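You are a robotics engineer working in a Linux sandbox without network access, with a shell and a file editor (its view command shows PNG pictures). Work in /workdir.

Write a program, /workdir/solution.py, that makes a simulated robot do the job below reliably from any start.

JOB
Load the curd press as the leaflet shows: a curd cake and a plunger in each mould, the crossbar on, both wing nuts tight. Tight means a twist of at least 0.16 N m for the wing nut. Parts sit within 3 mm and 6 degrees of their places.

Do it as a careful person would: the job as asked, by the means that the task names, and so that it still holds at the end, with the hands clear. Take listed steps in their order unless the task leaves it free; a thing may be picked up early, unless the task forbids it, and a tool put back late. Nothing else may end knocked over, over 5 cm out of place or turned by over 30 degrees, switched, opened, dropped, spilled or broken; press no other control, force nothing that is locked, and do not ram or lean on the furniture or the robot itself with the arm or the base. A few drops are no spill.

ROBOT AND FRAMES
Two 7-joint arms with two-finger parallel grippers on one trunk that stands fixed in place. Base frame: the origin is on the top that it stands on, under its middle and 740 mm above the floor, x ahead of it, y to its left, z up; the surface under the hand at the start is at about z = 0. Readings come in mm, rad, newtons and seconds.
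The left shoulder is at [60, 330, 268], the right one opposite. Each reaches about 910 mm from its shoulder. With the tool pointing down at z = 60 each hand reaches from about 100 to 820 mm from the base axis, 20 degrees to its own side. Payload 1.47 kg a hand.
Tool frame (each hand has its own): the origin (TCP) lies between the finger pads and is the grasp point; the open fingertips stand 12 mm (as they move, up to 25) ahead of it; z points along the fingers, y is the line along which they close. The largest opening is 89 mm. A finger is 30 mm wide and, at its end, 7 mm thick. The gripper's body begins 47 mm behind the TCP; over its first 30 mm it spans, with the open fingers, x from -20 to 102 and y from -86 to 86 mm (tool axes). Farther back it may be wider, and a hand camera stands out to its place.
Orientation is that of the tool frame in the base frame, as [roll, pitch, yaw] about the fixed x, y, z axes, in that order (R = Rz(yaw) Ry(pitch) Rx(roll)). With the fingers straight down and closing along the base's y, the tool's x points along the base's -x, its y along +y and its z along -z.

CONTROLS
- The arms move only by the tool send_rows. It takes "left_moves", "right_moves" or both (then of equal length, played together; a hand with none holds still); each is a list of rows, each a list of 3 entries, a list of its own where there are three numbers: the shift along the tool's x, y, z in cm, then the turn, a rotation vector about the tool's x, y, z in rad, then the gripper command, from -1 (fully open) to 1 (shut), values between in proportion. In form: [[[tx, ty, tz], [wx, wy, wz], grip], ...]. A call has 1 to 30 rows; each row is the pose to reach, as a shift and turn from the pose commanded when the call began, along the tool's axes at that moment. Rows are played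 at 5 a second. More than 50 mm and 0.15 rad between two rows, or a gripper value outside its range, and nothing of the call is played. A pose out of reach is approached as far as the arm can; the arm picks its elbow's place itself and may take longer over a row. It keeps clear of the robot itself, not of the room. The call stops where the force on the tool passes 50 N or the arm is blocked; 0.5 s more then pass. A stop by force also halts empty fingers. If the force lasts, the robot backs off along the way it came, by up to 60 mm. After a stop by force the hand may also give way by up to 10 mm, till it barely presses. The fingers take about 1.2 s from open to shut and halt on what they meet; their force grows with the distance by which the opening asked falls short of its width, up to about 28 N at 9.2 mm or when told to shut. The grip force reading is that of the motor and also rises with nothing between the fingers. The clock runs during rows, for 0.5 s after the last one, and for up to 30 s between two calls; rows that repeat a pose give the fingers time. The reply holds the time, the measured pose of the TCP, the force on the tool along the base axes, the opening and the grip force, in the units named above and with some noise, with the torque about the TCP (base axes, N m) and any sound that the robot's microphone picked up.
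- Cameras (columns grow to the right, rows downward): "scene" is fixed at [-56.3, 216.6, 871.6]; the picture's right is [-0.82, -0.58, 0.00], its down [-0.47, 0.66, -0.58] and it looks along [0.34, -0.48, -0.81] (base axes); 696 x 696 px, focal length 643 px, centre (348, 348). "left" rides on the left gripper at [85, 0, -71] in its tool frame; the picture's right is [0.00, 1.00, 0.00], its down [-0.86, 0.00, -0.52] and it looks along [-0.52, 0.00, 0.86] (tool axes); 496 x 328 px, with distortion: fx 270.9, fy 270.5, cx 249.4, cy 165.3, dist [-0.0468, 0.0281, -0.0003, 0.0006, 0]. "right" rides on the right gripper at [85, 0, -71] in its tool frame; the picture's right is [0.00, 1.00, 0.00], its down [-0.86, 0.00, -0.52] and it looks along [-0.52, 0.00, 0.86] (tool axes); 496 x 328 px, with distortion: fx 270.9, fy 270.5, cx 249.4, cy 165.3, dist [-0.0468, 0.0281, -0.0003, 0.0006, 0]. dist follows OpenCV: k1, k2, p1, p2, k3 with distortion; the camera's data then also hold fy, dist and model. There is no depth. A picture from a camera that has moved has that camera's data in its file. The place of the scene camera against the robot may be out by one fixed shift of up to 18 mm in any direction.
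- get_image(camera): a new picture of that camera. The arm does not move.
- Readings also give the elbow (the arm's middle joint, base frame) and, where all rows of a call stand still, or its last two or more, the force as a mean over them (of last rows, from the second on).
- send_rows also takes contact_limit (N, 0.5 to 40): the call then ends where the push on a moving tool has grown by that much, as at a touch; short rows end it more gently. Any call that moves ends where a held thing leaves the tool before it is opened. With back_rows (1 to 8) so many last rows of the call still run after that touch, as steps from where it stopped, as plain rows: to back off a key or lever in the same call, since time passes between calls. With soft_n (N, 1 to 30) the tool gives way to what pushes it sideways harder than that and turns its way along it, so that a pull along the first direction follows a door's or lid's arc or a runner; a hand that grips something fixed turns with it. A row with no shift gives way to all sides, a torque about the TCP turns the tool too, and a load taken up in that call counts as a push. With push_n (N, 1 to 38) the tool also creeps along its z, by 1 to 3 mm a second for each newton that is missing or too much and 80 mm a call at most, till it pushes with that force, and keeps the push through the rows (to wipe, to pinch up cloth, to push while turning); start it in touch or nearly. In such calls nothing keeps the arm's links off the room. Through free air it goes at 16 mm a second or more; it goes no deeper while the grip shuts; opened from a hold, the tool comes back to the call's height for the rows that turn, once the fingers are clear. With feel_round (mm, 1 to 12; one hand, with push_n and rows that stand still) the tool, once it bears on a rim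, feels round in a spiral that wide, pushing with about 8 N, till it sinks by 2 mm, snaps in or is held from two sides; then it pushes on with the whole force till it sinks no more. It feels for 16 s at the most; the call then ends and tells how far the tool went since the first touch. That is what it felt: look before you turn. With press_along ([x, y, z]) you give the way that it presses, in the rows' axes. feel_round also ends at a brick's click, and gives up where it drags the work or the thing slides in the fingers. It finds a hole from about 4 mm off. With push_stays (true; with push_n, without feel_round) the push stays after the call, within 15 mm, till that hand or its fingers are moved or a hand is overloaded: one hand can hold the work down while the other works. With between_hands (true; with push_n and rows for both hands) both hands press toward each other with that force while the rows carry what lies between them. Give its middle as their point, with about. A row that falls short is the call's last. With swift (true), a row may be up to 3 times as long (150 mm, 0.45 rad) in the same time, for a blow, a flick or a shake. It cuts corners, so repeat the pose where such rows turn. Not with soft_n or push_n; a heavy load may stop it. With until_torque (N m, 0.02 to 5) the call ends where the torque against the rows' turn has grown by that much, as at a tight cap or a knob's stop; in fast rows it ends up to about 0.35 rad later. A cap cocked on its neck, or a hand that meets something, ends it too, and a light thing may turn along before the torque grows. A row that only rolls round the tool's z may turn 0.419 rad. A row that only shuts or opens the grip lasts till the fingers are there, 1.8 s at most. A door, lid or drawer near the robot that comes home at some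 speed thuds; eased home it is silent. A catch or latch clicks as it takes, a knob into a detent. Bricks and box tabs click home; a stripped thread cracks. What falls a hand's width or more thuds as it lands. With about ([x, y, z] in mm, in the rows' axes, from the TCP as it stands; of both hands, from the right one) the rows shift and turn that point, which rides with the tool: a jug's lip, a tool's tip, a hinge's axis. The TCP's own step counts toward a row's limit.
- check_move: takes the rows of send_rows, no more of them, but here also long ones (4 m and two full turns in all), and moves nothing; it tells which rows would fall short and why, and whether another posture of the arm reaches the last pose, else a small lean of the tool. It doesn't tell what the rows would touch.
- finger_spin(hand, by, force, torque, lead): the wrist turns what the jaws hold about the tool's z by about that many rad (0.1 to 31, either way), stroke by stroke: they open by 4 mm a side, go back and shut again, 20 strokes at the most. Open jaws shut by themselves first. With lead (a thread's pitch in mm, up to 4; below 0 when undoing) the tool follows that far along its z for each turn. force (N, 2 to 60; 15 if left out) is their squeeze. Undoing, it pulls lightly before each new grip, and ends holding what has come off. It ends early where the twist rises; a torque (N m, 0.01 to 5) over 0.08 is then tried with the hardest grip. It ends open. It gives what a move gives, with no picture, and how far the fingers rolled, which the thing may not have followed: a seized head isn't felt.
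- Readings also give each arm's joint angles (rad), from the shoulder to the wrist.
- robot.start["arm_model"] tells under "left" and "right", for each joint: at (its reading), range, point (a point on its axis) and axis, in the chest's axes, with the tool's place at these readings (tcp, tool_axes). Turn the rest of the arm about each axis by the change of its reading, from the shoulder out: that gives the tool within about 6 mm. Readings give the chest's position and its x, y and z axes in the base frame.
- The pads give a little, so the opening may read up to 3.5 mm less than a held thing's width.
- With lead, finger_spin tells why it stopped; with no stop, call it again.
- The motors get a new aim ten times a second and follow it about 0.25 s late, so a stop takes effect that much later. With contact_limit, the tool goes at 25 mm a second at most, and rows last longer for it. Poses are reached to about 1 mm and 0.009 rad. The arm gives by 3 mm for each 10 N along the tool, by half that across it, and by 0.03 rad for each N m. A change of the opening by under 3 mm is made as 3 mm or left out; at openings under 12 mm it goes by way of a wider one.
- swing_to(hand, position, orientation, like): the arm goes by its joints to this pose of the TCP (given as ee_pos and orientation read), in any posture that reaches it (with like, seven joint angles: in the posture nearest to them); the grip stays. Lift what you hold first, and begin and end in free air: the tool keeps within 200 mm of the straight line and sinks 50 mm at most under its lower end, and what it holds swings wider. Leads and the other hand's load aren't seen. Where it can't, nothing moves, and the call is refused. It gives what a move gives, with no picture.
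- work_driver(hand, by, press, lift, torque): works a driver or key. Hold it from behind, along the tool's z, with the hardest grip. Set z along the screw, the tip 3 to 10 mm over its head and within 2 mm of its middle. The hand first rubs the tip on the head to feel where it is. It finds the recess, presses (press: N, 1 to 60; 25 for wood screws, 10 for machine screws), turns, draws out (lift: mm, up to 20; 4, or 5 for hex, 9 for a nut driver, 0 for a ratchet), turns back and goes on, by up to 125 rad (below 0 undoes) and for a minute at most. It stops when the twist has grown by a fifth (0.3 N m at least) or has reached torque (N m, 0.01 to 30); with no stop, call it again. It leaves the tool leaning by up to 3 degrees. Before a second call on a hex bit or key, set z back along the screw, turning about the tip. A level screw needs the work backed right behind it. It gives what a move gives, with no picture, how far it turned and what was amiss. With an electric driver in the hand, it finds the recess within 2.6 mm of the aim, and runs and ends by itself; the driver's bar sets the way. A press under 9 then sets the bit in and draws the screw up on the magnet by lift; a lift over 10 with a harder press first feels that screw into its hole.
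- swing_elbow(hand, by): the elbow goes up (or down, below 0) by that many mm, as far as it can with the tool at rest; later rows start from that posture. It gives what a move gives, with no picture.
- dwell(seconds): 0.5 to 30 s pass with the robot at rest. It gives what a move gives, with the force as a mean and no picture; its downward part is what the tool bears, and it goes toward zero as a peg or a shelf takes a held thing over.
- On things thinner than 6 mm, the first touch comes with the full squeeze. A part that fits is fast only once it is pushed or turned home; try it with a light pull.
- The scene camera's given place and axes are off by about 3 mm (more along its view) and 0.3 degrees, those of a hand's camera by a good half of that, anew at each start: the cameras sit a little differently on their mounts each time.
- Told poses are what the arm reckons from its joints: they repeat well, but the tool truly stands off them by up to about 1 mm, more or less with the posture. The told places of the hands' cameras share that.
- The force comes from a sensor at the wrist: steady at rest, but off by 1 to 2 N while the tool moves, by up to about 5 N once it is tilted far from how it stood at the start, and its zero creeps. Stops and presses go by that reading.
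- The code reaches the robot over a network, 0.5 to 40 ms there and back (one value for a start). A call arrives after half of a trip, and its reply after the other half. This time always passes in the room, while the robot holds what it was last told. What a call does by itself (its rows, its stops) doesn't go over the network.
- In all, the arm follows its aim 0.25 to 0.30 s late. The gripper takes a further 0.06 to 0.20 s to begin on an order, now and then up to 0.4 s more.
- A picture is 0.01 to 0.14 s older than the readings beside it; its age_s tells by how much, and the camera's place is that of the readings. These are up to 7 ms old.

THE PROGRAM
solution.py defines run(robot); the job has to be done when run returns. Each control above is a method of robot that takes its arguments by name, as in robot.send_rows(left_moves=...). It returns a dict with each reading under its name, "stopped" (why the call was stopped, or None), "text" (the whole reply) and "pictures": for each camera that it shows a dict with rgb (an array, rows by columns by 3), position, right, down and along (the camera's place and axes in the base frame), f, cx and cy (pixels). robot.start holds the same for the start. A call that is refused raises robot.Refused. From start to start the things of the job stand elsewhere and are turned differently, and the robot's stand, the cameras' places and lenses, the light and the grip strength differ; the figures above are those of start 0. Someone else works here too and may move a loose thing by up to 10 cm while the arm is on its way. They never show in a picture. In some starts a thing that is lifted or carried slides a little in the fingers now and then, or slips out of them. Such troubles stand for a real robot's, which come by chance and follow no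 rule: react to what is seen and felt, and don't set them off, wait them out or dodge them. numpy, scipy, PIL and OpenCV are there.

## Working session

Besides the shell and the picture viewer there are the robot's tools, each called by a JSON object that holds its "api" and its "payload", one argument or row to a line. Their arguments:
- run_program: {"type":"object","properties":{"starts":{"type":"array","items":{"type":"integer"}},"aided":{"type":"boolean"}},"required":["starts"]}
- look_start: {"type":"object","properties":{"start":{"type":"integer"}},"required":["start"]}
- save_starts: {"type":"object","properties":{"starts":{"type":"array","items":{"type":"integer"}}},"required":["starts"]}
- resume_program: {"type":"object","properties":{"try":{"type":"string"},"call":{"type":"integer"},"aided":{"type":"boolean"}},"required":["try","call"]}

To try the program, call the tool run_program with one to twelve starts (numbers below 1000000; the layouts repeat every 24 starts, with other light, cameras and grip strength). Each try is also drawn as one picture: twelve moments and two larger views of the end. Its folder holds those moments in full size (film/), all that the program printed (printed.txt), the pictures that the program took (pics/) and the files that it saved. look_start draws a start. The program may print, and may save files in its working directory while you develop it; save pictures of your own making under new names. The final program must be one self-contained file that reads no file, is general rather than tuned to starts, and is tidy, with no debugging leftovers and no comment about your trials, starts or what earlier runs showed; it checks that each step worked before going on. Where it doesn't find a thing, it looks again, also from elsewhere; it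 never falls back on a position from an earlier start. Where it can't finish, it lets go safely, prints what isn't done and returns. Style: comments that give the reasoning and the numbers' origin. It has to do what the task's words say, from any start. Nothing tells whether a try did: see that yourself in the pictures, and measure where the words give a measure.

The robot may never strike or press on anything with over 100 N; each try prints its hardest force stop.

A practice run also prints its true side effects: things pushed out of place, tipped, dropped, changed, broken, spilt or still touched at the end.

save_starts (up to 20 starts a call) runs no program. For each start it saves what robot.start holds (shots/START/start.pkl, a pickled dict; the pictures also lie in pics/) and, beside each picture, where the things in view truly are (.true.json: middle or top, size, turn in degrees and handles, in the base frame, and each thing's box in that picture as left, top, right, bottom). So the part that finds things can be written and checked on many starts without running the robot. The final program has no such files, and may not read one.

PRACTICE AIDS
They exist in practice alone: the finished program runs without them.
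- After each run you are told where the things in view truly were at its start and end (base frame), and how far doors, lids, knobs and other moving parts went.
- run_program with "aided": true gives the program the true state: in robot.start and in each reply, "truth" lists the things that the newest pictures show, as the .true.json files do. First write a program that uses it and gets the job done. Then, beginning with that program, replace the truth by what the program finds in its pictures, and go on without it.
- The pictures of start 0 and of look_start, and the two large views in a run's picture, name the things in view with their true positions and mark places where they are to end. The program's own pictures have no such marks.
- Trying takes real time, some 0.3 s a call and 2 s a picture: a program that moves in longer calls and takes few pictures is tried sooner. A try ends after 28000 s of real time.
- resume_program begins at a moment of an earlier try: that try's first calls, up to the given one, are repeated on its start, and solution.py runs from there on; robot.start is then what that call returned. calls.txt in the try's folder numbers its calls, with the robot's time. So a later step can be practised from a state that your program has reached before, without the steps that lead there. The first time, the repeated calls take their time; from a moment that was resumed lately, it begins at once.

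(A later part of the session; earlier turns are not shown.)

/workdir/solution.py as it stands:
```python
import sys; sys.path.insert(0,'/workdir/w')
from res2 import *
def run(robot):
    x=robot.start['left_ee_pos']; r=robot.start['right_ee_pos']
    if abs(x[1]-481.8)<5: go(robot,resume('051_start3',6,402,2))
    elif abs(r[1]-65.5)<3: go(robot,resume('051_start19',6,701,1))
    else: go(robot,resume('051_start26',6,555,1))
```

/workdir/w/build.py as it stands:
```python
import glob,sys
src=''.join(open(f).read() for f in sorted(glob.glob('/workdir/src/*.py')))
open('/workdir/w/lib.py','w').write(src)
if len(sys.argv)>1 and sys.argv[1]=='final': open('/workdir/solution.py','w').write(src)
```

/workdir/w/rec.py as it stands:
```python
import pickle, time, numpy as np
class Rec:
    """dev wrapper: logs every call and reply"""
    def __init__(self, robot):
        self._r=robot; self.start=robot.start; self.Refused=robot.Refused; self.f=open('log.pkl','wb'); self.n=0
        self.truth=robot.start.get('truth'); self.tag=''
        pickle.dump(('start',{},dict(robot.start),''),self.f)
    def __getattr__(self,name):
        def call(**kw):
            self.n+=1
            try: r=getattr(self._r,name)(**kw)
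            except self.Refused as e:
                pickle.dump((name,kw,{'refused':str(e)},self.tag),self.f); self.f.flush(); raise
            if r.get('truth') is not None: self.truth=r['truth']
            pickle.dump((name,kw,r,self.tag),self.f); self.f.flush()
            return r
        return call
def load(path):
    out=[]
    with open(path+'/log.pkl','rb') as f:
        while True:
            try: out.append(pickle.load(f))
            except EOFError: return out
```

```bash
cd /workdir; sed -n 1,400p src/g_job.py
```

```text
# ---------------------------------------------------------------- the job

# The leaflet's order, with the places of the parts' feet in the press's frame: each stands on the one before.
STEPS = [("mould", (SEAT_X, 0, TRAY_TOP)), ("mould", (-SEAT_X, 0, TRAY_TOP)),
         ("cake", (SEAT_X, 0, TRAY_TOP)), ("cake", (-SEAT_X, 0, TRAY_TOP)),
         ("plunger", (SEAT_X, 0, 68)), ("plunger", (-SEAT_X, 0, 68)),
         ("bar", (0, 0, 120)), ("nut", (POST_X, 0, 138)), ("nut", (-POST_X, 0, 138))]

# width: between the fingers when held; asked: the opening asked; opened: the same with about 6 mm of air to each side;
# tips: the fingertips' height over the foot; offsets: the grip's distances from the middle, the best first;
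# enters: the foot's height over its place when it first meets something; leaves: the same when it is let go.
Handling = collections.namedtuple("Handling", "width asked opened tips offsets enters leaves")
HANDLING = {
    "mould": Handling(59, 0, 73, 37, (0,), 5, 0),
    # A cake gives: at 44 mm it is held with 3 N, half of what would dent it.
    "cake": Handling(44.5, 44, 63, 24, (0,), 62, 0),
    "plunger": Handling(22.7, 0, 42, 30, (0,), 20, 0),
    # If there is room, off its middle, so that one of its holes is in the picture.
    "bar": Handling(32, 0, 45, 1.5, (30, 50, 70, 0, -70, -90), 30, 0),
    # Across the wings' tips, which leaves the bore in view. It sinks onto the post till the thread begins.
    "nut": Handling(41.6, 0, 55, 6, (0,), 12, 7.3)}
HOVER_FOOT = CRUISE_FLOOR + 15      # the height of a carried part's foot
HOLDING_FORCE = 0.7                 # empty fingers read up to 0.3 N, and on a soft cake 1.4 or more
SURE = 0.4                          # things in view match with 0.5 to 0.9 of their outline, mere clutter with 0.3
# Where a part catches on a rim or a post it is tried to the sides, by steps that the posts' tapered tips take up;
# farther along the tool's x, which the camera judges less well, as it looks from that side.
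ASIDES = 1.2 * np.array([(0, 0), (0, 0), (1, 0), (-1, 0), (0, 1), (0, -1), (2, 0), (-2, 0), (1, 1), (-1, -1), (1, -1), (-1, 1)])

# What stands low on the table of the robot itself: the mast's foot and plate, and the arms' columns with their flanges.
ROBOT_FEET = [Solid(np.eye(4), 48, 48, 0, 85, True), Solid(np.eye(4), 72, 27, 85, 105),
              *[Solid(frame((60, y, 0)), radius, radius, 0, top, True) for y in (330, -330) for radius, top in ((65, 15), (48, 160))]]

BOARD_TOP = 15                    # the parts lie on boards 10 mm thick, which aren't looked for
RING_PLAY = 1.3                   # how far a mould can slide in its ring on the tray
HUB_WIDTH, HUB_TOP = 17, 149      # a nut's hub, once the nut is down on the bar
HUB_OPENED = 25                   # 3 mm of air to each side of the hub's foot
TWIST = 0.25                      # N m: the 0.16 asked, the thread's friction (0.03) and three times the reading's noise


def looking_down(eye, yaw):
    """A tool pose that leans so that the camera, at eye, looks nearly straight down."""
    rot = pointing_down((0, 0, 0), yaw)[:3, :3] @ turn_about(1, 0.45)
    return frame(eye - rot @ CAMERA_PLACE, rot)


def upright(thing):
    """Its pose stood straight under its top, which is what pictures from above show best."""
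    return standing(thing.point(1) - HEIGHT[thing.kind] * UP, yaw_of(thing.pose))


def other_end_up(kind, pose):
    """A mould's or cake's two ends are alike."""
    return pose @ frame((0, 0, HEIGHT[kind]), turn_about(1, np.pi))


def contact_of(kind, offset=0):
    """The middle of the pads' contact in the frame of the part that they hold, with the tool's axes."""
    contact = pointing_down((-offset, 0, (HANDLING[kind].tips + HEIGHT[kind]) / 2), 0)
    return rolled(contact, np.pi / 2) if kind == "nut" else contact


def tcp_to_contact(kind):
    handling = HANDLING[kind]
    return frame((0, 0, fingertip(handling.width) - (HEIGHT[kind] - handling.tips) / 2))


def hold_of(kind, offset=0, lean=0):
    """The tool's pose in the frame of the part that it holds."""
    return contact_of(kind, offset) @ frame(rot=turn_about(1, lean)) @ inverse(tcp_to_contact(kind))


def width_of(thing):
    """Its width between the fingers."""
    return HEIGHT["bar"] if thing.edgewise else HANDLING[thing.kind].width


def yaws_of(kind):
    """The turns about its axis that leave a part as it was."""
    return YAWS[::6] if kind in ("bar", "nut") else YAWS


def spread_of(kind, shift, tilt):
    return shift, shift, shift, *(tilt * (0.3 if kind == "bar" else 1),) * 2, {"bar": shift / 150, "nut": shift / 20}.get(kind, 0)


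def release_pose(kind, goal, in_hand):
    """The tool's pose for letting go of a part over goal, and from how far above it the last, slow way begins."""
    handling = HANDLING[kind]
    tool = goal @ inverse(in_hand)
    lift = handling.leaves
    if kind == "cake":      # the fingers don't fit into the mould: they stop 2 mm over its rim, and the cake drops
        lift = goal[2, 3] + HEIGHT["mould"] + 2 - carry(tool, np.vstack(finger_parts(handling.width)))[:, 2].min()
    return raised(tool, lift), handling.enters + 10 - lift


def rolled_by(start, pose):
    """The roll from start to pose, for strokes of about half a turn."""
    return wrap(yaw_of(inverse(start) @ pose) - np.pi / 2) + np.pi / 2


def load_spheres(kind, in_hand):
    return np.c_[carry(in_hand, body_points(kind)[:40]), np.full(40, 8)]


class Job:
    def __init__(self, robot):
        readings, self.tall = dict(robot.start), [Solid(np.eye(4), 2000, 2000, 0, UNSEEN_TOP)]
        self.hand, idle = Hand(robot, "right", readings, self.tall), Hand(robot, "left", readings, self.tall)
        self.hand.other, idle.other = idle, self.hand
        self.press, self.leaflet = None, []
        self.loose, self.placed = [], []
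        self.refuted = []                       # where a close look did not find the part that a survey had shown
        self.held = self.in_hand = None         # the part in the fingers, and its pose in the tool's frame
        self.stood = None                       # where the part stood that is on its way to the press
        self.lost_at = None                     # where the hand was when a part last slipped out
        self.free_spots = []                    # where small parts have stood level, and so a part may be set down
        self.done = self.failures = 0

    def use(self, hand):
        """One arm works at a time, while the other is parked."""
        hand.other.park()
        self.hand = hand
        return hand

    def things(self, but=None):
        return [thing for thing in [self.press] + self.leaflet + self.loose + self.placed if thing and thing is not but]

    def obstacles(self, but=None):
        return solids_of(self.things(but)) + ROBOT_FEET

    # ---- finding the parts

    def overview(self, eye):
        columns = [([looking_down(eye, yaw)], 0) for yaw in YAWS[3::6]]
        for hand in (self.hand, self.hand.other):
            with contextlib.suppress(Trouble):
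                self.use(hand).reach(columns)
                return [hand.look()]
        return []

    def look_round(self, point):
        """Pictures of a point from four sides."""
        hand, pictures = self.hand, []
        for yaw in yaw_of(hand.aim) + np.pi / 2 * np.arange(4):
            columns = [([pointing_down((*point[:2], height), yaw + by) @ frame((30, 0, 0))], 3 * abs(by))
                       for by in (0, 0.35, -0.35) for height in (225, 290)]
            with contextlib.suppress(Trouble):
                hand.reach(columns)
                pictures.append(hand.look())
        return pictures

    def best(self, view, kind, count, least=0.33, rivals=()):
        """Up to count things of a kind. The parts are laid out round the press, so far ones count for less,
        and one that has slipped out is likeliest near where that was."""
        ranked = []
        for mark, thing in search(view, kind, self.things(), ROBOT_FEET, self.failures > 0) + list(rivals):
            if self.press:
                mark *= np.interp(np.linalg.norm((thing.pose - self.press.pose)[:2, 3]), (550, 750), (1, 0))
            if self.lost_at is not None:
                mark += np.interp(np.linalg.norm((thing.point(0.5) - self.lost_at)[:2]), (80, 200), (0.1, 0))
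            ranked.append((mark - 0.15 * sum(np.linalg.norm(spot - thing.point(0.5)) < 12 for spot in self.refuted), thing))
        found = []
        for mark, thing in sorted(ranked, key=lambda pair: -pair[0]):
            twice = any(np.linalg.norm((thing.point(0.5) - other.point(0.5))[:2]) < 15 for other in found)
            if mark > least and not twice and not overlaps(thing, found):
                found.append(thing)
        return found[:count]

    def find_press(self, view):
        known = self.press
        if known:
            seen = Thing("press", known.pose)
            if measure(seen, view.pictures, SEARCH_SPREAD["press"], solids_of(self.placed)) < SURE:
                seen = next((thing for mark, thing in search(view, "press", self.leaflet, ROBOT_FEET) if mark > 0.25), seen)
            if apart(seen.pose, known.pose) > 4:      # its two ends look alike: it counts as turned the least
                self.move_press(rolled(seen.pose, np.pi * round((yaw_of(known.pose) - yaw_of(seen.pose)) / np.pi)))
        else:
            self.press = next(iter(self.best(view, "press", 1)), None)

    def survey(self, pictures=(), rivals=()):
        """Look over the table for the press, the leaflet and all parts still to go in.

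        If one is missing, look from elsewhere and be less choosy: each part is seen closely before it is touched.
        """
        wanted, pictures = collections.Counter(kind for kind, _ in STEPS[len(self.placed):]), list(pictures)
        if self.lost_at is not None:      # what lies on its side shows poorly from the survey height
            pictures += self.look_round(self.lost_at)
        for x, shift, least in ((270, 0, 0.33), (380, 90, 0.3), (190, -90, 0.25)):
            stations = [y + shift for y in (-500, -310, -120, 70, 260, 450)]
            stations = [y for y in stations if not self.press or abs(y - self.press.pose[1, 3]) < 420]
            for y in sorted(stations, reverse=self.hand.side == "left"):
                pictures += self.overview(np.array([x, y, 480]))
            if not pictures:
                continue
            view, self.loose = Overhead(pictures), []
            self.find_press(view)
            self.leaflet = self.leaflet or self.best(view, "leaflet", 1)
            # Large things first: they rule out their own edges as parts of smaller ones.
            for kind in sorted(wanted, key=("bar", "mould", "plunger", "cake", "nut").index):
                self.loose += self.best(view, kind, wanted[kind], least, [pair for pair in rivals if pair[1].kind == kind])
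            if self.press and self.leaflet and len(self.loose) == wanted.total():
                break
        if not self.press:
            raise Missing("the press is nowhere to be seen")
        # Hands may go low within 200 mm of the things found; beyond that they stay high.
        spots = np.array([thing.pose[:2, 3] for thing in self.loose + [self.press]] + [self.hand.pose[:2, 3]] * bool(self.done))
        low, high = spots.min(0) - 200, spots.max(0) + 200
        fence = [(0, low[1] - 1000), (0, high[1] + 1000), (high[0] + 1000, 0)]
        self.tall[:] = solids_of(self.leaflet) + [Solid(frame((x, y, 0)), 1000, 1000, 0, UNSEEN_TOP) for x, y in fence]

    def calibrate(self):
        """The camera sits some 2 mm off its told place. Seen from all sides, the press shows by how much."""
        hand, press, others = self.hand, Thing("press", self.press.pose), solids_of(self.things(self.press))
        if hand.calibrated:
            return
        pictures = self.look_round(press.point(0))
        shares = [measure(press, pictures, (3, 3, 0, 0, 0, 0.01), others, None, (2,) * 3 + (0.004,) * 3) for _ in range(2)]
        if len(pictures) < 2 or shares[-1] < 0.5:
            hand.mount[:] = 0
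            raise Missing(f"the {hand.side} camera does not see the press well")
        self.move_press(press.pose)
        hand.calibrated = True

    def move_press(self, pose):
        pose = standing((*pose[:2, 3], self.press.pose[2, 3]), yaw_of(pose))
        by = pose @ inverse(self.press.pose)
        for thing in [self.press] + self.placed:
            thing.pose = by @ thing.pose

    # ---- choosing a grip

    def whim(self):
        """A random cost that grows with each mishap, so that what has failed is tried another way."""
        return self.failures * self.hand.random.random()

    def column(self, kind, near, tool, foot, but=None):
        """The poses from cruising height down to near and on to tool, with a cost that grows as the fingers' room shrinks.

        foot is the height of the part's foot at the end.
        """
        top = raised(near, max(HOVER_FOOT - foot - near[2, 3] + tool[2, 3], 5))
        gap = hand_gap(between(top, near, 15) + between(near, tool, 8), HANDLING[kind].opened, self.obstacles(but))
        gap = min(gap, carry(tool, HAND_SKIN)[:, 2].min() - BOARD_TOP)
        return [([top] + between(top, near, 80) + [tool], max(0, 14 - gap) / 3 + self.whim())] if gap > 1.5 else []

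    def pick_columns(self, thing, hold):
        # From afar a tilt is known to 5 degrees; on a board's edge (10 mm thick) a small part leans by twice that or more.
        kind, pose = thing.kind, upright(thing) if tilt_of(thing.pose) < 0.15 else thing.pose
        back, foot = frame((0, 0, HANDLING[kind].tips - HEIGHT[kind] - 20)), min(pose[2, 3], Thing(kind, pose).lowest())
        grasps = [rolled(pose, yaw) @ hold for yaw in yaws_of(kind)]
        return [column for grasp in grasps for column in self.column(kind, grasp @ back, grasp, foot, thing)]

    def place_columns(self, kind, in_hand, place):
        """Columns that end where the part is let go. All but the bar may be turned at will."""
        columns = []
        for yaw in YAWS[::6] if kind == "bar" else FINE_YAWS:
            tool, approach = release_pose(kind, rolled(self.press.pose @ frame(place), yaw), in_hand)
            columns += self.column(kind, raised(tool, approach), tool, (tool @ in_hand)[2, 3])
        return columns

    def plan(self, kind, place):
        """The part, hold, posture and column for which picking and placing together take the least effort.

        The other hand takes over, or the hand leans against the part's axis, only where there is no room otherwise.
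        """
        things = [thing for thing in self.loose if thing.kind == kind and not thing.fallen]
        for leans, hand in itertools.product([(0,), (0.3, -0.3)] if things else [], (self.hand, self.hand.other)):
            self.use(hand)
            plans = []
            for offset, lean in itertools.product(HANDLING[kind].offsets, leans):
                hold = hold_of(kind, offset, lean)
                all_columns = [self.pick_columns(thing, hold) for thing in things]
                picks = [hand.choices(columns) for columns in all_columns]
                hand.load = load_spheres(kind, inverse(hold))
                there, cost_there, _ = hand.choices(self.place_columns(kind, inverse(hold), place))
                for thing, columns, (here, cost, number) in zip(things, all_columns, picks):
                    tight = np.maximum(0, -hand.slack(here))      # a part that fell by the robot lacks some of the wanted gap
                    cost = cost + np.where(tight < OWN_GAP, tight, np.inf) + HANDLING[kind].offsets.index(offset)
                    cost += 0.4 * effort(here, hand.joints) + (cost_there + effort(here[:, None], there, True)).min(1, initial=np.inf)
                    plans += [(cost[i], thing, hold, here[i], columns[number[i]][0]) for i in np.flatnonzero(cost < np.inf)]
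                hand.load = hand.load[:0]
            if plans:
                return min(plans, key=lambda plan: plan[0])[1:]
        raise Missing(f"no {kind} is in reach")

    # ---- picking

    def fetch(self, kind, place):
        # After a mishap any of them may lie: from afar, a nut on its wings looks like one that stands.
        for thing in [thing for thing in self.loose if thing.kind == kind and (thing.fallen or self.failures)]:
            self.stand_up(thing)
        thing, hold, posture, poses = self.plan(kind, place)
        self.calibrate()
        self.hand.grip(HANDLING[kind].opened)
        self.hand.swing(posture)
        self.take(thing, hold, poses)
        if kind != "bar" and thing.tilt < 0.1 and thing.pose[2, 3] < BOARD_TOP:
            self.free_spots.append(thing.pose[:3, 3])
        self.lift()

    def see_standing(self, thing, pictures, starts):
        """Measure a part that stands by itself, and return its share in the last picture.

        Its tilt is the least sure: it counts as upright unless that fits clearly worse.
        """
        kind, others, guesses = thing.kind, solids_of(self.things(thing)), []
        for pose in starts:
            guesses += [(upright(Thing(kind, pose)), spread_of(kind, 4, 0), 0), (pose, spread_of(kind, 4, 0.15), 0.05)]
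        measure_likeliest(thing, pictures, guesses, others)
        return measure(thing, pictures[-1:], (0.5, 0.5, 0.1, 0, 0, 0), others)

    def take(self, thing, hold, poses):
        """From the top of a column, go down to a part and close the fingers on it."""
        hand, kind = self.hand, thing.kind
        handling, pictures, starts = HANDLING[kind], [], []
        back, grasp = inverse(poses[-1]) @ poses[-2], poses[-1]
        # One look from cruising height and one from just above it, as it may have been moved meanwhile.
        for _ in range(2):
            pictures.append(hand.look())
            starts.append(thing.pose)
            if self.see_standing(thing, pictures, starts) < SURE:
                thing.pose = starts[0]
                self.refuted.append(thing.point(0.5))
                raise Missing(f"the {kind} is not where it was")
            yaw = yaw_of(inverse(thing.pose) @ grasp @ inverse(hold))
            thing.pose = rolled(thing.pose, np.pi * round(yaw / np.pi) if kind in ("bar", "nut") else yaw)
            grasp = thing.pose @ hold
            if hand_gap(between(grasp @ back, grasp, 8), handling.opened, self.obstacles(thing)) < 0:
                raise Trouble(f"the {kind} stands so that this grip has no room")
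            hand.go(grasp @ back)
        self.close_on(thing, grasp)

    def close_on(self, thing, grasp):
        hand, kind, handling = self.hand, thing.kind, HANDLING[thing.kind]
        short = hand.line(grasp, 3, contact_limit=5)
        # Beside a part that has fallen the fingers may come down on a board, which still leaves enough to hold.
        on_board = carry(hand.pose, np.vstack(finger_parts(hand.width)))[:, 2].min() < BOARD_TOP - 3
        if short > (12 if thing.fallen or on_board else 4):
            raise Trouble(f"the fingers met something beside the {kind}")
        if short > 0.3:
            hand.go(raised(hand.aim, 1))
        (hand.grip_softly if kind == "cake" else hand.grip)(handling.asked)
        if abs(hand.width - width_of(thing)) > 3 or hand.reading("finger_force") < HOLDING_FORCE:
            raise Missing(f"the fingers did not close on the {kind}")
        self.held, self.in_hand = thing, inverse(hand.pose) @ thing.pose
        self.in_hand[1, 3] -= (self.in_hand @ contact_of(kind))[1, 3]      # closing has centred it

    def lift(self):
        hand, thing = self.hand, self.held
        self.loose.remove(thing)
        self.stood, hand.load, hand.slipped_at = thing.pose, load_spheres(thing.kind, self.in_hand), None
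        top = hand.aim[2, 3] + HOVER_FOOT - thing.lowest()
        for out in range(0, 70, 10):      # what has fallen under the mast's plate is drawn out from there first
            way_up = [frame((out, 0, height)) @ thing.pose for height in range(20, 120, 10)]
            if least_gap(body_points(thing.kind), way_up, ROBOT_FEET) > 8:
                break
        if out:
            hand.line(frame((out, 0, BOARD_TOP)) @ hand.aim, 4, contact_limit=15)
        hand.rise(top)

    def holds(self):
        hand = self.hand
        return abs(hand.width - width_of(self.held)) < 5 and hand.reading("finger_force") > HOLDING_FORCE

    def see_held(self):
        """A picture, and from it how the part now sits in the fingers."""
        hand, thing, kind = self.hand, Thing(self.held.kind, None), self.held.kind
        picture, tool = hand.look(), hand.pose
        if not self.holds():
            raise Missing(f"the {kind} slipped out")
        if kind == "cake":
            thing.squash = np.array([1, (hand.width + 1) / 50, 1])
        # It may have slid down the fingers or pivoted between them. One picture tells depth and tilt poorly, so it
        # counts as unmoved unless that fits clearly worse; only a cake creeps, and only the bar sags.
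        creep, turns = 1.5 if kind == "cake" else 0.2, {"bar": (0, 0.02, 0.01), "nut": (0, 0, 0.05)}.get(kind, (0, 0, 0))
        pose = tool @ self.in_hand
        guesses = [(pose, (1, 0.4, creep, *turns), 0), (raised(pose, -8), (1, 0.4, 6, *turns), 0.05),
                   (pose, (1.5, 0.4, 2, 0, 0.25, turns[2]), 0.1)]
        if measure_likeliest(thing, [picture], guesses, solids_of(self.things(self.held)), tool @ tcp_to_contact(kind)) < 0.3:
            raise Trouble(f"the {kind} sits askew in the fingers")
        self.in_hand = inverse(tool) @ thing.pose
        return picture

    # ---- placing

    def see_place(self, picture, kind, place):
        """The place as this very picture shows it, so that the errors of arm and camera cancel against the part's."""
        press = Thing("press", self.press.pose)
        beside = [Thing(self.held.kind, picture.tool @ self.in_hand)] if self.held else []
        others = solids_of(self.things(self.press) + beside)
        guesses = [(press.pose, (1.5, 1.5, 0.3, 0, 0, 0.004), 0), (press.pose, (5, 5, 0.3, 0, 0, 0.05), 0.1)]
        if measure_likeliest(press, [picture], guesses, others) < 0.3:
            raise Missing("the press is not where it was")
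        if apart(press.pose, self.press.pose) > 2:      # more than the measuring error: it has been nudged
            self.move_press(press.pose)
        # The camera's bearing is off by a little, which counts for more at the press's foot than up at the place.
        measure(press, [picture], (1, 1, 0.3, 0.004, 0.004, 0), others, frame(picture.eye))
        goal = standing(carry(press.pose, place), yaw_of(press.pose))
```

```bash
cd /workdir; sed -n 401,780p src/g_job.py
```

```text
        if kind in ("cake", "plunger"):      # they go into the mould, which has some play in its ring
            mould = self.placed[self.done % 2]
            seen = Thing("mould", goal @ frame((0, 0, TRAY_TOP - place[2])))
            if measure(seen, [picture], (1.5, 1.5, 0.3, 0, 0, 0), solids_of(self.things(mould) + beside)) > SURE:
                goal[:2, 3] = seen.pose[:2, 3]
        return goal

    def align(self, kind, place):
        goal = self.see_place(self.see_held(), kind, place)
        yaw = yaw_of(inverse(goal) @ self.hand.pose @ self.in_hand)
        tool, approach = release_pose(kind, rolled(goal, np.pi * round(yaw / np.pi) if kind == "bar" else yaw), self.in_hand)
        if hand_gap([tool], HANDLING[kind].opened, self.obstacles()) < 1:
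            raise Trouble(f"the {kind} has slid so far that the fingers would be in the way")
        return tool, approach

    def lower(self, tool, approach, beyond):
        """Go down to tool, and by beyond farther, till the part touches. Return how far over tool that was."""
        hand = self.hand
        hand.go(raised(tool, approach - 5), 3)
        hand.line(raised(tool, -beyond), 1.2 if self.held.kind == "nut" else 2, contact_limit=3)
        return hand.aim[2, 3] - tool[2, 3]

    def goes_on(self, kind, tool, approach):
        """Lower the part onto its place, and tell whether it got there."""
        hand, before = self.hand, self.in_hand
        if kind == "nut":
            # On the post's tip it stands only 2 to 5 mm lower than on top of it, too little for the camera to tell:
            # a first touch with the hub's rim gives the top's height.
            beside = tool @ frame((0, 5, 0))
            top = self.lower(beside, approach, 3)
            hand.go(raised(beside, top + 4), 3)
            return self.lower(tool, top + 9, 5 - top) < top - 1.8
        if kind == "cake":
            # The mould's rim can turn a cake in the fingers with too little force to be felt, and inside the mould
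            # too little of it shows: it is drawn out once more for a look.
            arrived = self.lower(tool, approach, 0) < 2.5
            hand.go(raised(tool, approach), 4)
            self.see_held()
            if apart(before, self.in_hand) > 7:
                raise Trouble("the cake has shifted in the fingers")
            return arrived and self.lower(tool, approach, 0) < 2.5
        return self.lower(tool, approach, 3) < 2.5

    def put(self, kind, place):
        hand = self.hand
        self.see_held()
        hand.reach(self.place_columns(kind, self.in_hand, place))
        hand.go(raised(*self.align(kind, place)))
        for aside in ASIDES:
            tool, approach = self.align(kind, place)
            tool = frame(turn_about(2, yaw_of(tool)) @ (*aside, 0)) @ tool
            if self.goes_on(kind, tool, approach):
                break
            hand.go(raised(tool, approach), 4)
        else:
            raise Trouble(f"the {kind} will not go on")
        thing = self.seated(kind, place, yaw_of(tool @ self.in_hand))
        self.let_go()
        hand.rise(tool[2, 3] + 45)
        self.check(thing, place)
        self.placed.append(thing)
        self.stood = None
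        hand.rise(CRUISE_FLOOR + 45)

    def seated(self, kind, place, yaw):
        return Thing(kind, standing(carry(self.press.pose, place) + HANDLING[kind].leaves * UP, yaw))

    def let_go(self):
        hand = self.hand
        hand.grip(HANDLING[self.held.kind].opened)
        self.held, hand.load = None, hand.load[:0]

    def is_seated(self, thing, goal):
        """Whether it stands within the 3 mm and 6 degrees asked. Only a mould can be down yet a little aside:
        a wall or a post holds the others closer to their places than one picture tells."""
        off = thing.pose[:3, 3] - goal[:3, 3] - HANDLING[thing.kind].leaves * UP
        return np.hypot(*off[:2]) < (3 if thing.kind == "mould" else 7) and off[2] < 3.5 and tilt_of(thing.pose) < np.radians(6)

    def check(self, thing, place):
        picture, seen = self.hand.look(), Thing(thing.kind, thing.pose)
        share = measure(seen, [picture], spread_of(thing.kind, 1.5, 0.03), solids_of(self.things(thing)))
        if share < 0.3 or not self.is_seated(seen, self.see_place(picture, "", place)):
            raise Trouble(f"the {thing.kind} does not sit in its place")

    def centre_cake(self, place):
        """A falling cake bounces to the mould's wall and can drag the mould to its ring, over 3 mm in all.

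        Led once round in its ring and back to the middle, the mould sweeps the cake to the middle as well.
        """
        hand, mould, hold = self.hand, self.placed[self.done % 2], hold_of("mould")
        hand.grip(HANDLING["mould"].opened)
        try:
            self.take(mould, hold, hand.reach(self.pick_columns(mould, hold)))
            goal = self.see_place(self.see_held(), "mould", place)
            middle = frame((*(goal - hand.pose @ self.in_hand)[:2, 3], 0)) @ hand.pose
            hand.play([frame(turn_about(2, angle) @ (RING_PLAY, 0, 0)) @ middle for angle in np.arange(12) * np.pi / 5] + [middle] * 3)
            self.let_go()
        finally:
            mould.pose = self.seated("mould", place, 0).pose
        hand.rise(middle[2, 3] + 60)
        self.check(mould, place)
        hand.rise(CRUISE_FLOOR + 45)

    # ---- tightening

    def hub_grip(self, nut, lean):
        """A tool pose with the fingertips round the hub of a nut that is down, as low as they can roll over the bar."""
        hinge = unit(np.cross(UP, nut.pose[:3, 3] - self.hand.arm.shoulder))
        low = frame((*nut.pose[:2, 3], HUB_TOP), turn(lean * hinge)) @ pointing_down((fingertip(HUB_WIDTH) - 7) * UP, 0)
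        bar = next(thing for thing in self.placed if thing.kind == "bar").solids()
        return raised(low, max(0, 2.5 - hand_gap([rolled(low, yaw) for yaw in YAWS], HUB_OPENED, bar)))

    def reach_nut(self, nut):
        """Take a hand above a nut, in a posture that leaves the wrist half a turn and a bit clockwise.

        A lean makes the fingers wobble on the hub, so it is only for where the arm's own column leaves no other way.
        """
        for hand in (self.hand, self.hand.other):
            self.use(hand)
            found, grips = [], [self.hub_grip(nut, lean) for lean in (0, 0.05, 0.1, 0.15)]
            for low in [rolled(grip, yaw) for grip in grips for yaw in FINE_YAWS]:
                q, cost = hand.ways([raised(low, 55), low], HUB_OPENED)
                if len(q) and least_gap(HAND_SKIN, [rolled(low, angle) for angle in YAWS[:7]], self.obstacles(nut)) > 10:
                    rolls = hand.arm.follow(q, [low])[0][0] + np.linspace(-0.1, np.pi + 0.1, 18)[:, None, None] * hand.arm.roll
                    slack = hand.slack(rolls.reshape(-1, 7), False, HUB_OPENED).reshape(18, -1).min(0)
                    cost += 0.5 * effort(q, hand.joints) + np.maximum(0, 20 - slack) / 4 + 100 * tilt_of(low) + 2 * self.whim()
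                    found += [(c, posture, low) for c, posture in zip(cost[slack > -2], q[slack > -2])]
            if found:
                _, posture, low = min(found, key=lambda way: way[0])
                self.calibrate()
                hand.grip(HUB_OPENED)
                hand.swing(posture)
                return low
        raise Trouble("no hand has room to turn the wing nut")

    def see_nut(self, nut, place):
        """A picture, and from it the turn and height of a nut on its post; returns the post's place."""
        picture = self.hand.look()
        goal = self.see_place(picture, "nut", place)
        guesses = [(rolled(raised(goal, 4), yaw), (1, 1, 3, 0, 0, 0.3), 0) for yaw in YAWS[:6]]
        if measure_likeliest(nut, [picture], guesses, solids_of(self.things(nut))) < 0.3:
            raise Trouble("the wing nut is not to be seen on its post")
        return goal

    def take_hub(self, low, angle):
        """From above the wings, take a nut by the hub; returns the force and torque read just before the grip.

        The hand goes back over the wings instead of round them: half open, its knuckles need 20 mm less room.
        """
        hand, grip = self.hand, rolled(low, angle)
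        hand.grip(HUB_OPENED)
        hand.go(raised(rolled(low, rolled_by(low, hand.aim)), 30), 10)
        hand.roll(angle - rolled_by(low, hand.aim), 0.33)
        hand.go(raised(grip, 30))
        if hand.line(grip, 4, contact_limit=5) > 3:
            raise Trouble("the fingers met something beside the wing nut")
        torque, force = self.twist(grip), hand.reading("contact_force")
        hand.grip(0)
        return force, torque

    def twist(self, pose):
        """Turn to pose, and return the mean torque with which the nut then holds against the hand."""
        self.hand.play([pose] * 5)
        return self.hand.reading("moment")[2]

    def tighten(self, nut, place):
        """Run a nut down by half turns and then tighten it by feel.

        The fingers take it by the hub, so that their edges drive the wings: a grip on the wings' tips cams out.
        """
        planned, low = nut.pose, self.reach_nut(nut)
        hand, careful, firm = self.hand, 0, 0
        low[:2, 3] += (self.see_nut(nut, place) - planned)[:2, 3]
        angle = (yaw_of(low) - yaw_of(nut.pose)) % np.pi
        free, zero = self.take_hub(low, angle)
        for _ in range(80):      # 12 half turns bring it down from the thread's start
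            push = hand.reading("contact_force") - free
            if abs(hand.width - HUB_WIDTH) > 7 or abs(push[2]) > 20:
                raise Trouble("the fingers have come off the wing nut's hub")
            if angle > np.pi - 0.03:
                low[:2, 3] += 0.1 * push[:2]      # the arm gives by 0.15 mm for each N: the post's push tells where it is
                angle -= np.pi
                free, zero = self.take_hub(low, angle)
                continue
            # A roll overshoots its stop. So once the nut bears it is turned by small steps, each worth 0.04 N m.
            if careful:
                angle, careful = angle + 0.06, careful - 1
            else:
                careful = 6 * ("torque" in hand.roll(np.pi - angle, 0.2, until_torque=0.1))
                angle = rolled_by(low, hand.aim)
                if not careful and angle < np.pi - 0.1:
                    raise Trouble("the wrist does not get round")
            torque = self.twist(rolled(low, angle)) - zero
            careful = 6 if torque > 0.08 else careful
            # A torque that is enough but grows no more would mean that the press turns along.
            firm += torque > TWIST - 0.04
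            if firm > 6 or torque > TWIST and self.twist(rolled(low, angle)) - zero > TWIST - 0.03:
                break
        else:
            raise Trouble("the wing nut does not get tight")
        hand.grip(HUB_OPENED)
        hand.rise(low[2, 3] + 55)
        self.see_nut(nut, place)
        if nut.pose[2, 3] > place[2] + 3.5:
            raise Trouble("the wing nut is stuck above the bar")

    # ---- mishaps

    def put_back_columns(self):
        """Ways down to where a part has stood, with the held one as upright as the hand has room for.

        The hand leans about the line on which it closes; with an edgewise bar sideways, past the bar's balance (0.51 rad).
        """
        thing, kind, columns = self.held, self.held.kind, []
        obstacles, fingers = self.obstacles(), np.vstack(finger_parts(self.hand.width))
        needed = 0 if thing.edgewise else np.arctan2(self.in_hand[0, 2], -self.in_hand[2, 2])
        leans = (0.7, -0.7) if thing.edgewise else np.unique([np.clip(needed, -most, most) for most in (0.3, 0.55, 0.8, 1.05)])
        for spot, lean, yaw in itertools.product(self.free_spots, leans, YAWS):
            tool = pointing_down((0, 0, 0), yaw) @ frame(rot=turn_about(0 if thing.edgewise else 1, lean))
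            part = Thing(kind, tool @ self.in_hand)
            tool[:3, 3] = spot - (*part.point(0.5)[:2], min(part.lowest(), carry(tool, fingers)[:, 2].min()))
            if least_gap(body_points(kind), [tool @ self.in_hand], obstacles) > 8:
                extra = 25 * abs(needed - lean)
                columns += [(poses, cost + extra) for poses, cost in self.column(kind, raised(tool, 30), tool, spot[2])]
        return columns

    def put_back(self):
        """Set the held part down in a free spot; failing that, right here."""
        hand, thing, kind = self.hand, self.held, self.held.kind
        with contextlib.suppress(Trouble):
            hand.rise(hand.aim[2, 3] + HOVER_FOOT - Thing(kind, hand.aim @ self.in_hand).lowest())
            hand.go(hand.reach(self.put_back_columns())[-2])
        if not self.holds():
            return
        beyond = 60 if kind == "bar" else 3      # how low the end of a bar hangs that has pivoted is known poorly
        hand.line(raised(hand.aim, -beyond - Thing(kind, hand.aim @ self.in_hand).lowest()), 2, contact_limit=3)
        self.stood = None
        if thing.edgewise:      # it sinks onto the lower finger and then flat, where the next survey finds it
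            hand.grip(width_of(thing) + 14)
            hand.line(hand.aim @ frame((0, 0, -30)), 3)
            return
        thing.pose = hand.pose @ self.in_hand
        if thing.tilt < 0.7:      # under its balance, so it tips onto its foot
            thing.pose = standing((*thing.point(0)[:2], thing.lowest()), yaw_of(thing.pose))
        self.loose.append(thing)

    def clear_hand(self):
        """Put back what the hand still carries, open it and take it up."""
        hand = self.hand
        if self.held and self.stood is not None and self.holds():
            self.put_back()
        self.held, hand.load = None, hand.load[:0]
        hand.grip(max(hand.opening, hand.width + 14 * (hand.reading("finger_force") > HOLDING_FORCE)))
        hand.rise(CRUISE_FLOOR + 60)

    def see_closely(self, thing):
        """Look at a loose part from all sides and try each way in which it may rest; forget it if it isn't there."""
        self.calibrate()
        kind, middle = thing.kind, thing.point(0.5)
        guesses = [(standing(middle, yaw) @ tipped(kind, tilt), spread_of(kind, 4, 0.15), 0)
                   for tilt in (0, *FALLEN_TILTS[kind]) for yaw in ([yaw_of(thing.pose)] if kind == "bar" else YAWS)]
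        # The grey wings of a nut that lies on a pale board show only a third of their outline.
        if measure_likeliest(thing, self.look_round(middle), guesses, solids_of(self.things(thing))) < 0.34:
            self.refuted.append(middle)
            self.loose.remove(thing)
        return thing in self.loose

    def fallen_columns(self, thing):
        """Ways down to a fallen part, leaning toward its top, with the fingers level to both sides of it.

        Set down, it will need the rest of its tilt as a lean the other way: 1.05 rad are possible with the camera
        above the hand, and half of that with the camera below it. A shallow grip is for where it lies against something.
        """
        kind, columns = thing.kind, []
        fingers, depth = np.vstack(finger_parts(HANDLING[kind].width)), (HEIGHT[kind] - HANDLING[kind].tips) / 2
        pose = thing.pose if kind == "nut" else rolled(thing.pose, np.arctan2(-thing.pose[2, 0], thing.pose[2, 1]))
        ends = [pose, other_end_up(kind, pose)] if kind in ("mould", "cake") else [pose]
        for pose, lean, side, shallow in itertools.product(ends, (0, 0.3, 0.55, 0.8), (1, -1), (0, 0.6 * depth)):
            contact = standing(carry(pose, contact_of(kind)[:3, 3]), yaw_of(pose)) @ frame(rot=turn_about(0, lean))
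            grasp = contact @ pointing_down(shallow * UP, side * np.pi / 2) @ inverse(tcp_to_contact(kind))
            if carry(grasp, fingers)[:, 2].min() < thing.lowest():      # then the pads' lower corners feel for the floor
                grasp = grasp @ frame((10 * side * (lean > 0), 0, 0))
                grasp = raised(grasp, max(0, thing.lowest() - 2 - carry(grasp, fingers)[:, 2].min()))
            extra = 12 * max(0, Thing(kind, pose).tilt - lean - (0.55 if side > 0 else 1.05)) + shallow
            for near in (raised(grasp, 55), grasp @ frame((0, 0, -55)))[:1 + (lean > 0)]:
                columns += [(poses, cost + extra) for poses, cost in self.column(kind, near, grasp, thing.lowest())]
        return columns

    def edgewise_columns(self, bar):
        """Ways down to a bar on its narrow side, for a grip on the upper 12 mm of its faces."""
        crest = Thing("bar", standing(bar.point(0.5) + 2.5 * UP, yaw_of(bar.pose)))
        holds = [hold_of("bar", offset, lean) for offset in HANDLING["bar"].offsets for lean in (0, 0.3, -0.3)]
        return [(poses, cost + 10 * tilt_of(hold)) for hold in holds for poses, cost in self.pick_columns(crest, hold)]

    def stand_up(self, thing):
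        """See that a part stands. One that is upside down takes two goes."""
        kind = thing.kind
        for _ in range(3):
            if not (thing in self.loose and self.see_closely(thing) and thing.fallen):
                return
            columns = self.edgewise_columns(thing) if thing.edgewise else self.fallen_columns(thing)
            hand = next((hand for hand in (self.hand, self.hand.other) if len(self.use(hand).choices(columns)[0])), None)
            if not hand:
                return
            self.calibrate()
            hand.grip(HANDLING[kind].opened)
            *_, near, grasp = hand.reach(columns)
            if kind in ("mould", "cake") and carry(inverse(thing.pose), grasp[:3, 3])[2] < HEIGHT[kind] / 2:
                thing.pose = other_end_up(kind, thing.pose)
            hand.go(near)
            self.close_on(thing, grasp)
            self.lift()
            self.clear_hand()
            if self.stood is not None:
                raise Missing(f"the {kind} slipped out")

    def search_lost(self, kind, place):
        """Look where the part was lost, and in its place: it may have come to sit there after all, or stand askew.

        The press's own edges can pass for a part, so what is seen there has to beat what the survey finds elsewhere.
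        """
        hand, thing = self.hand, self.seated(kind, place, yaw_of(self.press.pose))
        self.lost_at = hand.pose[:3, 3] if hand.slipped_at is None else hand.slipped_at
        pictures, others = self.look_round(thing.point(0)), solids_of(self.placed + [self.press])
        rests = [(0, (1.5, 0.03), 0)] + [(HANDLING[kind].enters * share, (4, 0.15), 0.15) for share in (0.5, 1)]
        guesses = [(raised(rolled(thing.pose, yaw), lift), spread_of(kind, *spread), doubt)
                   for yaw in YAWS[:6 if kind == "nut" else 1] for lift, spread, doubt in rests]
        mark = measure_likeliest(thing, pictures, guesses, others) * colour_share(thing, pictures, others)
        seated = self.is_seated(thing, self.press.pose @ frame(place))
        self.survey(pictures, [(mark - (0.07 if seated else 0.2), thing)])
        if seated and thing in self.loose:
            self.loose.remove(thing)
            self.placed.append(self.seated(kind, place, yaw_of(thing.pose)))

    # ---- the whole

    def step(self, kind, place):
        """One step of the leaflet, tried again after a mishap."""
        missing = not self.press
        for self.failures in range(10):
            try:
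                if self.failures:
                    self.clear_hand()
                if self.stood is not None:
                    self.search_lost(kind, place)
                elif missing:
                    self.survey()
                self.stood, missing = None, False
                if len(self.placed) == self.done:
                    self.fetch(kind, place)
                    self.put(kind, place)
                if kind == "cake":
                    self.centre_cake(place)
                if kind == "nut":
                    self.tighten(self.placed[-1], place)
                return True
            except Trouble as trouble:
                print(f"{kind}: {trouble}")
                missing = missing or isinstance(trouble, Missing)
        return False

    def work(self):
        for hand in (self.hand, self.hand.other):
            hand.rise(UNSEEN_TOP + 70)
        while self.done < len(STEPS) and self.step(*STEPS[self.done]):
            self.done += 1
        with contextlib.suppress(Trouble):
            self.clear_hand()
            self.hand.park()
        left = ", ".join(kind for kind, _ in STEPS[self.done:])
        print(f"Not done: {left}." if left else "The press is loaded and both wing nuts are tight.")


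def run(robot):
    Job(robot).work()
```

```bash
cd /workdir; awk 'length>120 {print FILENAME":"FNR": "length}' src/*.py | wc -l; awk 'length>120 {print FILENAME":"FNR": "length}' src/*.py | tr '\n' ' '; cat w/ed.py; cat w/stub.py; cat w/devrun.py; cat w/judge.py
```

```text
50
src/b_arm.py:30: 121 src/c_things.py:58: 126 src/c_things.py:86: 127 src/c_things.py:99: 123 src/c_things.py:102: 131 src/c_things.py:106: 126 src/c_things.py:149: 121 src/c_things.py:184: 122 src/d_sight.py:10: 128 src/d_sight.py:80: 127 src/d_sight.py:114: 123 src/e_search.py:23: 121 src/e_search.py:73: 124 src/e_search.py:102: 124 src/e_search.py:119: 122 src/f_motion.py:98: 127 src/f_motion.py:101: 121 src/f_motion.py:115: 125 src/f_motion.py:150: 125 src/f_motion.py:170: 122 src/f_motion.py:211: 125 src/f_motion.py:253: 126 src/g_job.py:29: 128 src/g_job.py:33: 134 src/g_job.py:39: 121 src/g_job.py:85: 130 src/g_job.py:163: 124 src/g_job.py:176: 124 src/g_job.py:202: 123 src/g_job.py:208: 128 src/g_job.py:219: 123 src/g_job.py:239: 123 src/g_job.py:249: 123 src/g_job.py:279: 126 src/g_job.py:281: 134 src/g_job.py:282: 124 src/g_job.py:377: 121 src/g_job.py:381: 126 src/g_job.py:411: 125 src/g_job.py:477: 128 src/g_job.py:496: 135 src/g_job.py:523: 121 src/g_job.py:524: 127 src/g_job.py:526: 127 src/g_job.py:581: 122 src/g_job.py:612: 123 src/g_job.py:617: 127 src/g_job.py:672: 121 src/g_job.py:681: 121 src/g_job.py:702: 121 def sub(f,a,b):
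    f={'a':'a_head','b':'b_arm','c':'c_things','d':'d_sight','e':'e_search','f':'f_motion','g':'g_job'}[f]; f=f'/workdir/src/{f}.py'
    s=open(f).read(); assert s.count(a)==1,(f,a,s.count(a)); open(f,'w').write(s.replace(a,b))
def cut(f,a,b,new):
    f={'a':'a_head','b':'b_arm','c':'c_things','d':'d_sight','e':'e_search','f':'f_motion','g':'g_job'}[f]; f=f'/workdir/src/{f}.py'
    s=open(f).read(); assert s.count(a)==1,(a,s.count(a)); i=s.index(a); j=s.index(b,i+1); open(f,'w').write(s[:i]+new+s[j:])
import sys; sys.path.insert(0,'/workdir/w')
from devrun import go
def run(robot): go(robot)
import sys,time; sys.path.insert(0,'/workdir/w')
import lib
from lib import *
from rec import Rec
np.set_printoptions(precision=1,suppress=True,linewidth=200)
KIND={'base':'press','mould':'mould','cake':'cake','plunger':'plunger','crossbar':'bar','nut':'nut'}
def go(robot,main=None,drops=0):
    robot=Rec(robot); t0=time.time(); log=open('dev.txt','w')
    job=Job(robot)
    def say(*a): print(f"[{robot.n} {job.hand.readings['clock']:.0f}s r{time.time()-t0:.0f}]",*a,file=log,flush=True)
    m0,ml0=lib.measure,lib.measure_likeliest
    def report(who,thing,pictures,sh,p0):
        s=f"{who} {thing.kind} n{len(pictures)} sh{sh:.2f} {thing.pose[:3,3]} d{(thing.pose-p0)[:3,3]} t{np.degrees(thing.tilt):.1f} y{np.degrees(yaw_of(thing.pose)):.1f}"
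        if robot.truth:
            c=thing.point(.5) if thing.kind!='press' else thing.pose[:3,3]+[0,0,75]
            T=[t for t in robot.truth if KIND.get(t['name'].split()[-1])==thing.kind]
            if T: t=min(T,key=lambda t:np.linalg.norm(c-t['centre'])); s+=f" | err{c-t['centre']} t{t['tilt']} y{t['yaw']}"
        if who=="calibrate" and pictures: s+=f" mount {pictures[0].mount*[1,1,1,1e3,1e3,1e3]}"
        if who=='see_held': s+=f" w{job.hand.width} inhand{(inverse(job.hand.pose)@thing.pose)[:3,3]}"
        say(s.replace('see_','').replace('[ ','[').replace('  ',' '))
    def measure(thing,pictures,spread,others=(),about=None,mount_spread=(0,)*6):
        who=sys._getframe(1).f_code.co_name; p0=thing.pose.copy()
        sh=m0(thing,pictures,spread,others,about,mount_spread)
        if who not in('search','measure_likeliest','<listcomp>'): report(who,thing,pictures,sh,p0)
        return sh
    def measure_likeliest(thing,pictures,guesses,others,about=None):
        who=sys._getframe(1).f_code.co_name
        sh=ml0(thing,pictures,guesses,others,about)
        if who!='see_standing' and pictures: report(who,thing,pictures,sh,guesses[0][0])
        return sh
    lib.measure,lib.measure_likeliest=measure,measure_likeliest
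    def wrapm(cls,name,after=None):
        f=getattr(cls,name)
        def g(self,*a,**k):
            old=robot.tag
            if cls is Job: robot.tag=name+(' '+a[0] if a and isinstance(a[0],str) else '')
            try: r=f(self,*a,**k)
            except Trouble as e: say(name,'TROUBLE',e); raise
            finally: robot.tag=old
            if after: after(self,r,*a,**k)
            return r
        setattr(cls,name,g)
    wrapm(Job,'survey',lambda s,r,*a:say('survey',[(t.kind,t.pose[:3,3].round().tolist(),round(np.degrees(t.tilt))) for t in s.things()]))
    wrapm(Job,'plan',lambda s,r,*a:say('plan',a,s.hand.side,r[0].pose[:3,3],'hold',r[1][:3,3],'yaw',round(np.degrees(yaw_of(r[3][-1]))),r[2]))
    for n in ('fetch','put','centre_cake','tighten','clear_hand','put_back','search_lost','stand_up','see_closely'):
        if hasattr(Job,n): wrapm(Job,n,lambda s,r,*a,n=n:say(n,'ok',r))
    wrapm(Job,'calibrate')
    wrapm(Job,'twist',lambda s,r,*a:say('twist',f"{np.degrees(yaw_of(s.hand.pose)):.0f}",r,s.hand.width,s.hand.reading('contact_force')))
    def ln(s,r,goal,*a,**k):
        if k or r>1: say('line',k,f'short {r:.1f}',s.pose[:3,3],'goal',goal[:3,3],'F',s.reading('contact_force'),(s.readings['stopped'] or '')[:70])
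    wrapm(Hand,'line',ln)
    def cl(s,r,c,**k):
        ex=[l for l in r['text'].split('\n') if l.startswith(('heard','stops so'))]
        if ex or 'left the' in (r['stopped'] or ''): say('EVENT',robot.tag,c,ex,(r['stopped'] or '')[:80],s.pose[:3,3],s.width)
    wrapm(Hand,'call',cl)
    wrapm(Hand,'grip_softly',lambda s,r,*a:say('softly',s.width,s.reading('finger_force')))
    lift0=Job.lift; plan={}
    def lift(self):
        lift0(self)
        if not drops or sys._getframe(1).f_code.co_name!='fetch': return
        if not plan:
            rng=plan['rng']=np.random.default_rng(int(abs(self.press.pose[0,3])*1e4)); plan['at']=list(rng.choice([0,1,2,3,4,5,7,8],drops-1,replace=False))+[6]; say('will drop',plan['at'])
        if self.done in plan['at']:
            plan['at']=[k for k in plan['at'] if k!=self.done]; rng=plan['rng']; h=self.hand; top=h.aim; kind,place=STEPS[self.done]
            a=rng.uniform(0,6.3); lean=rng.uniform(0.25,0.6)*(0.5 if kind=='bar' else 1); share=rng.uniform(0.1,1)*(rng.random()<.35); low=rng.uniform(0,90)*(share==0)
            pos=top[:3,3]+share*(carry(self.press.pose,place)-top[:3,3])*(1,1,0)-low*UP
            h.line(frame(pos,turn(lean*np.array([np.cos(a),np.sin(a),0]))@top[:3,:3])); old=h.opening; h.grip(HANDLING[kind].opened); h.rise(top[2,3]+10); h.line(frame((*h.aim[:2,3],top[2,3]),top[:3,:3])); h.grip(old)
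            h.slipped_at=h.pose[:3,3]; say('DROPPED',kind,'share',round(share,2),h.pose[:3,3])
    Job.lift=lift
    (main or Job.work)(job); say('end'); print('clock',job.hand.readings['clock'],'real',round(time.time()-t0))
import sys,glob,re,pickle,os
import numpy as np
run=sys.argv[1]
for d in sorted(glob.glob(f'/workdir/runs/{run}_start*')):
    f=[x for x in glob.glob(d+'/**/dev.txt',recursive=True)]
    if not f: print(d,'no dev'); continue
    L=open(f[0]).read().split('\n')
    tw=[];last=[]
    for l in L:
        if ' twist ' in l: last.append(l)
        if 'tighten ok' in l:
            v=[float(x.split()[5]) for x in last]; tw.append(np.round(v[-5:],2).tolist()); last=[]
    print(os.path.basename(d),tw,[l[:110] for l in L if 'step' not in l and 'TROUBLE' in l])
```

```bash
cd /workdir; python3 w/build.py; cp w/lib.py /tmp/lib_before.py; for f in src/*.py; do awk -v f=$f 'length>120 {print f":"FNR":"$0}' $f; done | sed 's#src/##; s#_[a-z]*.py##' | head -12; python3 -c "import black" ; python3 -c "import autopep8"; python3 -c "import yapf"; python3 --version
```

```text
b:30:    return np.array([0, np.interp(opening, (0, 56, 89), (46, 70, 79)), np.interp(opening, (0, 56, 89), (-40, -52, -66))])
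c:58:        return core + unit(abs(bevel * view[:, 2:]) * out + bevel * abs((view * out).sum(1, keepdims=True)) * UP) * abs(bevel)
c:86:    "press": [block(125, 60, 0, 22), block(86, 51, 22, TRAY_TOP), rod(4, 22, POST_TOP, POST_X), rod(4, 22, POST_TOP, -POST_X)],
c:99:    "plunger": [ring(26.1, 10, bevel=1), ring(25.7, 0, weight=0.5, bevel=-1), ring(11.5, 51.6, bevel=1.5), ring(11.4, 9.5),
c:102:    "nut": [ring(4, 11.1, weight=2), ring(4.3, 0, weight=2), ring(8, 11.1), ring(9.5, 0), *flanks((9.3, 0), (7.8, 11), weight=0.5),
c:106:FALLEN_TILTS = {"mould": (0.65, 1.57), "cake": (0.65, 1.57), "plunger": (1.9, 2.13), "bar": (1.57,), "nut": (1.7, 2.15, 3.14)}
c:149:            found.append(np.c_[corners[piece + 1] - (ends[piece] - along)[:, None] * ways, ways, np.full(count, weight)])
c:184:    parts = [skin((-15, 15), (half, half + 7), (tip - 10, tip)), skin((-15, 15), (half, half + 12), (tip - 45, tip - 10)),
d:10:        self.told = frame(data["position"], Rotation.from_matrix(np.c_[data["right"], data["down"], data["along"]]).as_matrix())
d:80:        slope = np.stack([sum(sample(image, spots + k * way[:, None]) for k in (-1, 0, 1)) / 3 for image in picture.slope], -1)
d:114:    top, or its own if it has fallen). With mount_spread the camera's mount is corrected too, from several sides' pictures.
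e:23:            grid = np.stack(np.meshgrid(MAP_X[1::4] + CELL / 2, MAP_Y[1::4] + CELL / 2, [z], indexing="ij"), -1)[:, :, 0]
Python 3.13.15Traceback (most recent call last):
  File "<string>", line 1, in <module>
    import black
ModuleNotFoundError: No module named 'black'
Traceback (most recent call last):
  File "<string>", line 1, in <module>
    import autopep8
ModuleNotFoundError: No module named 'autopep8'
Traceback (most recent call last):
  File "<string>", line 1, in <module>
    import yapf
ModuleNotFoundError: No module named 'yapf'
```

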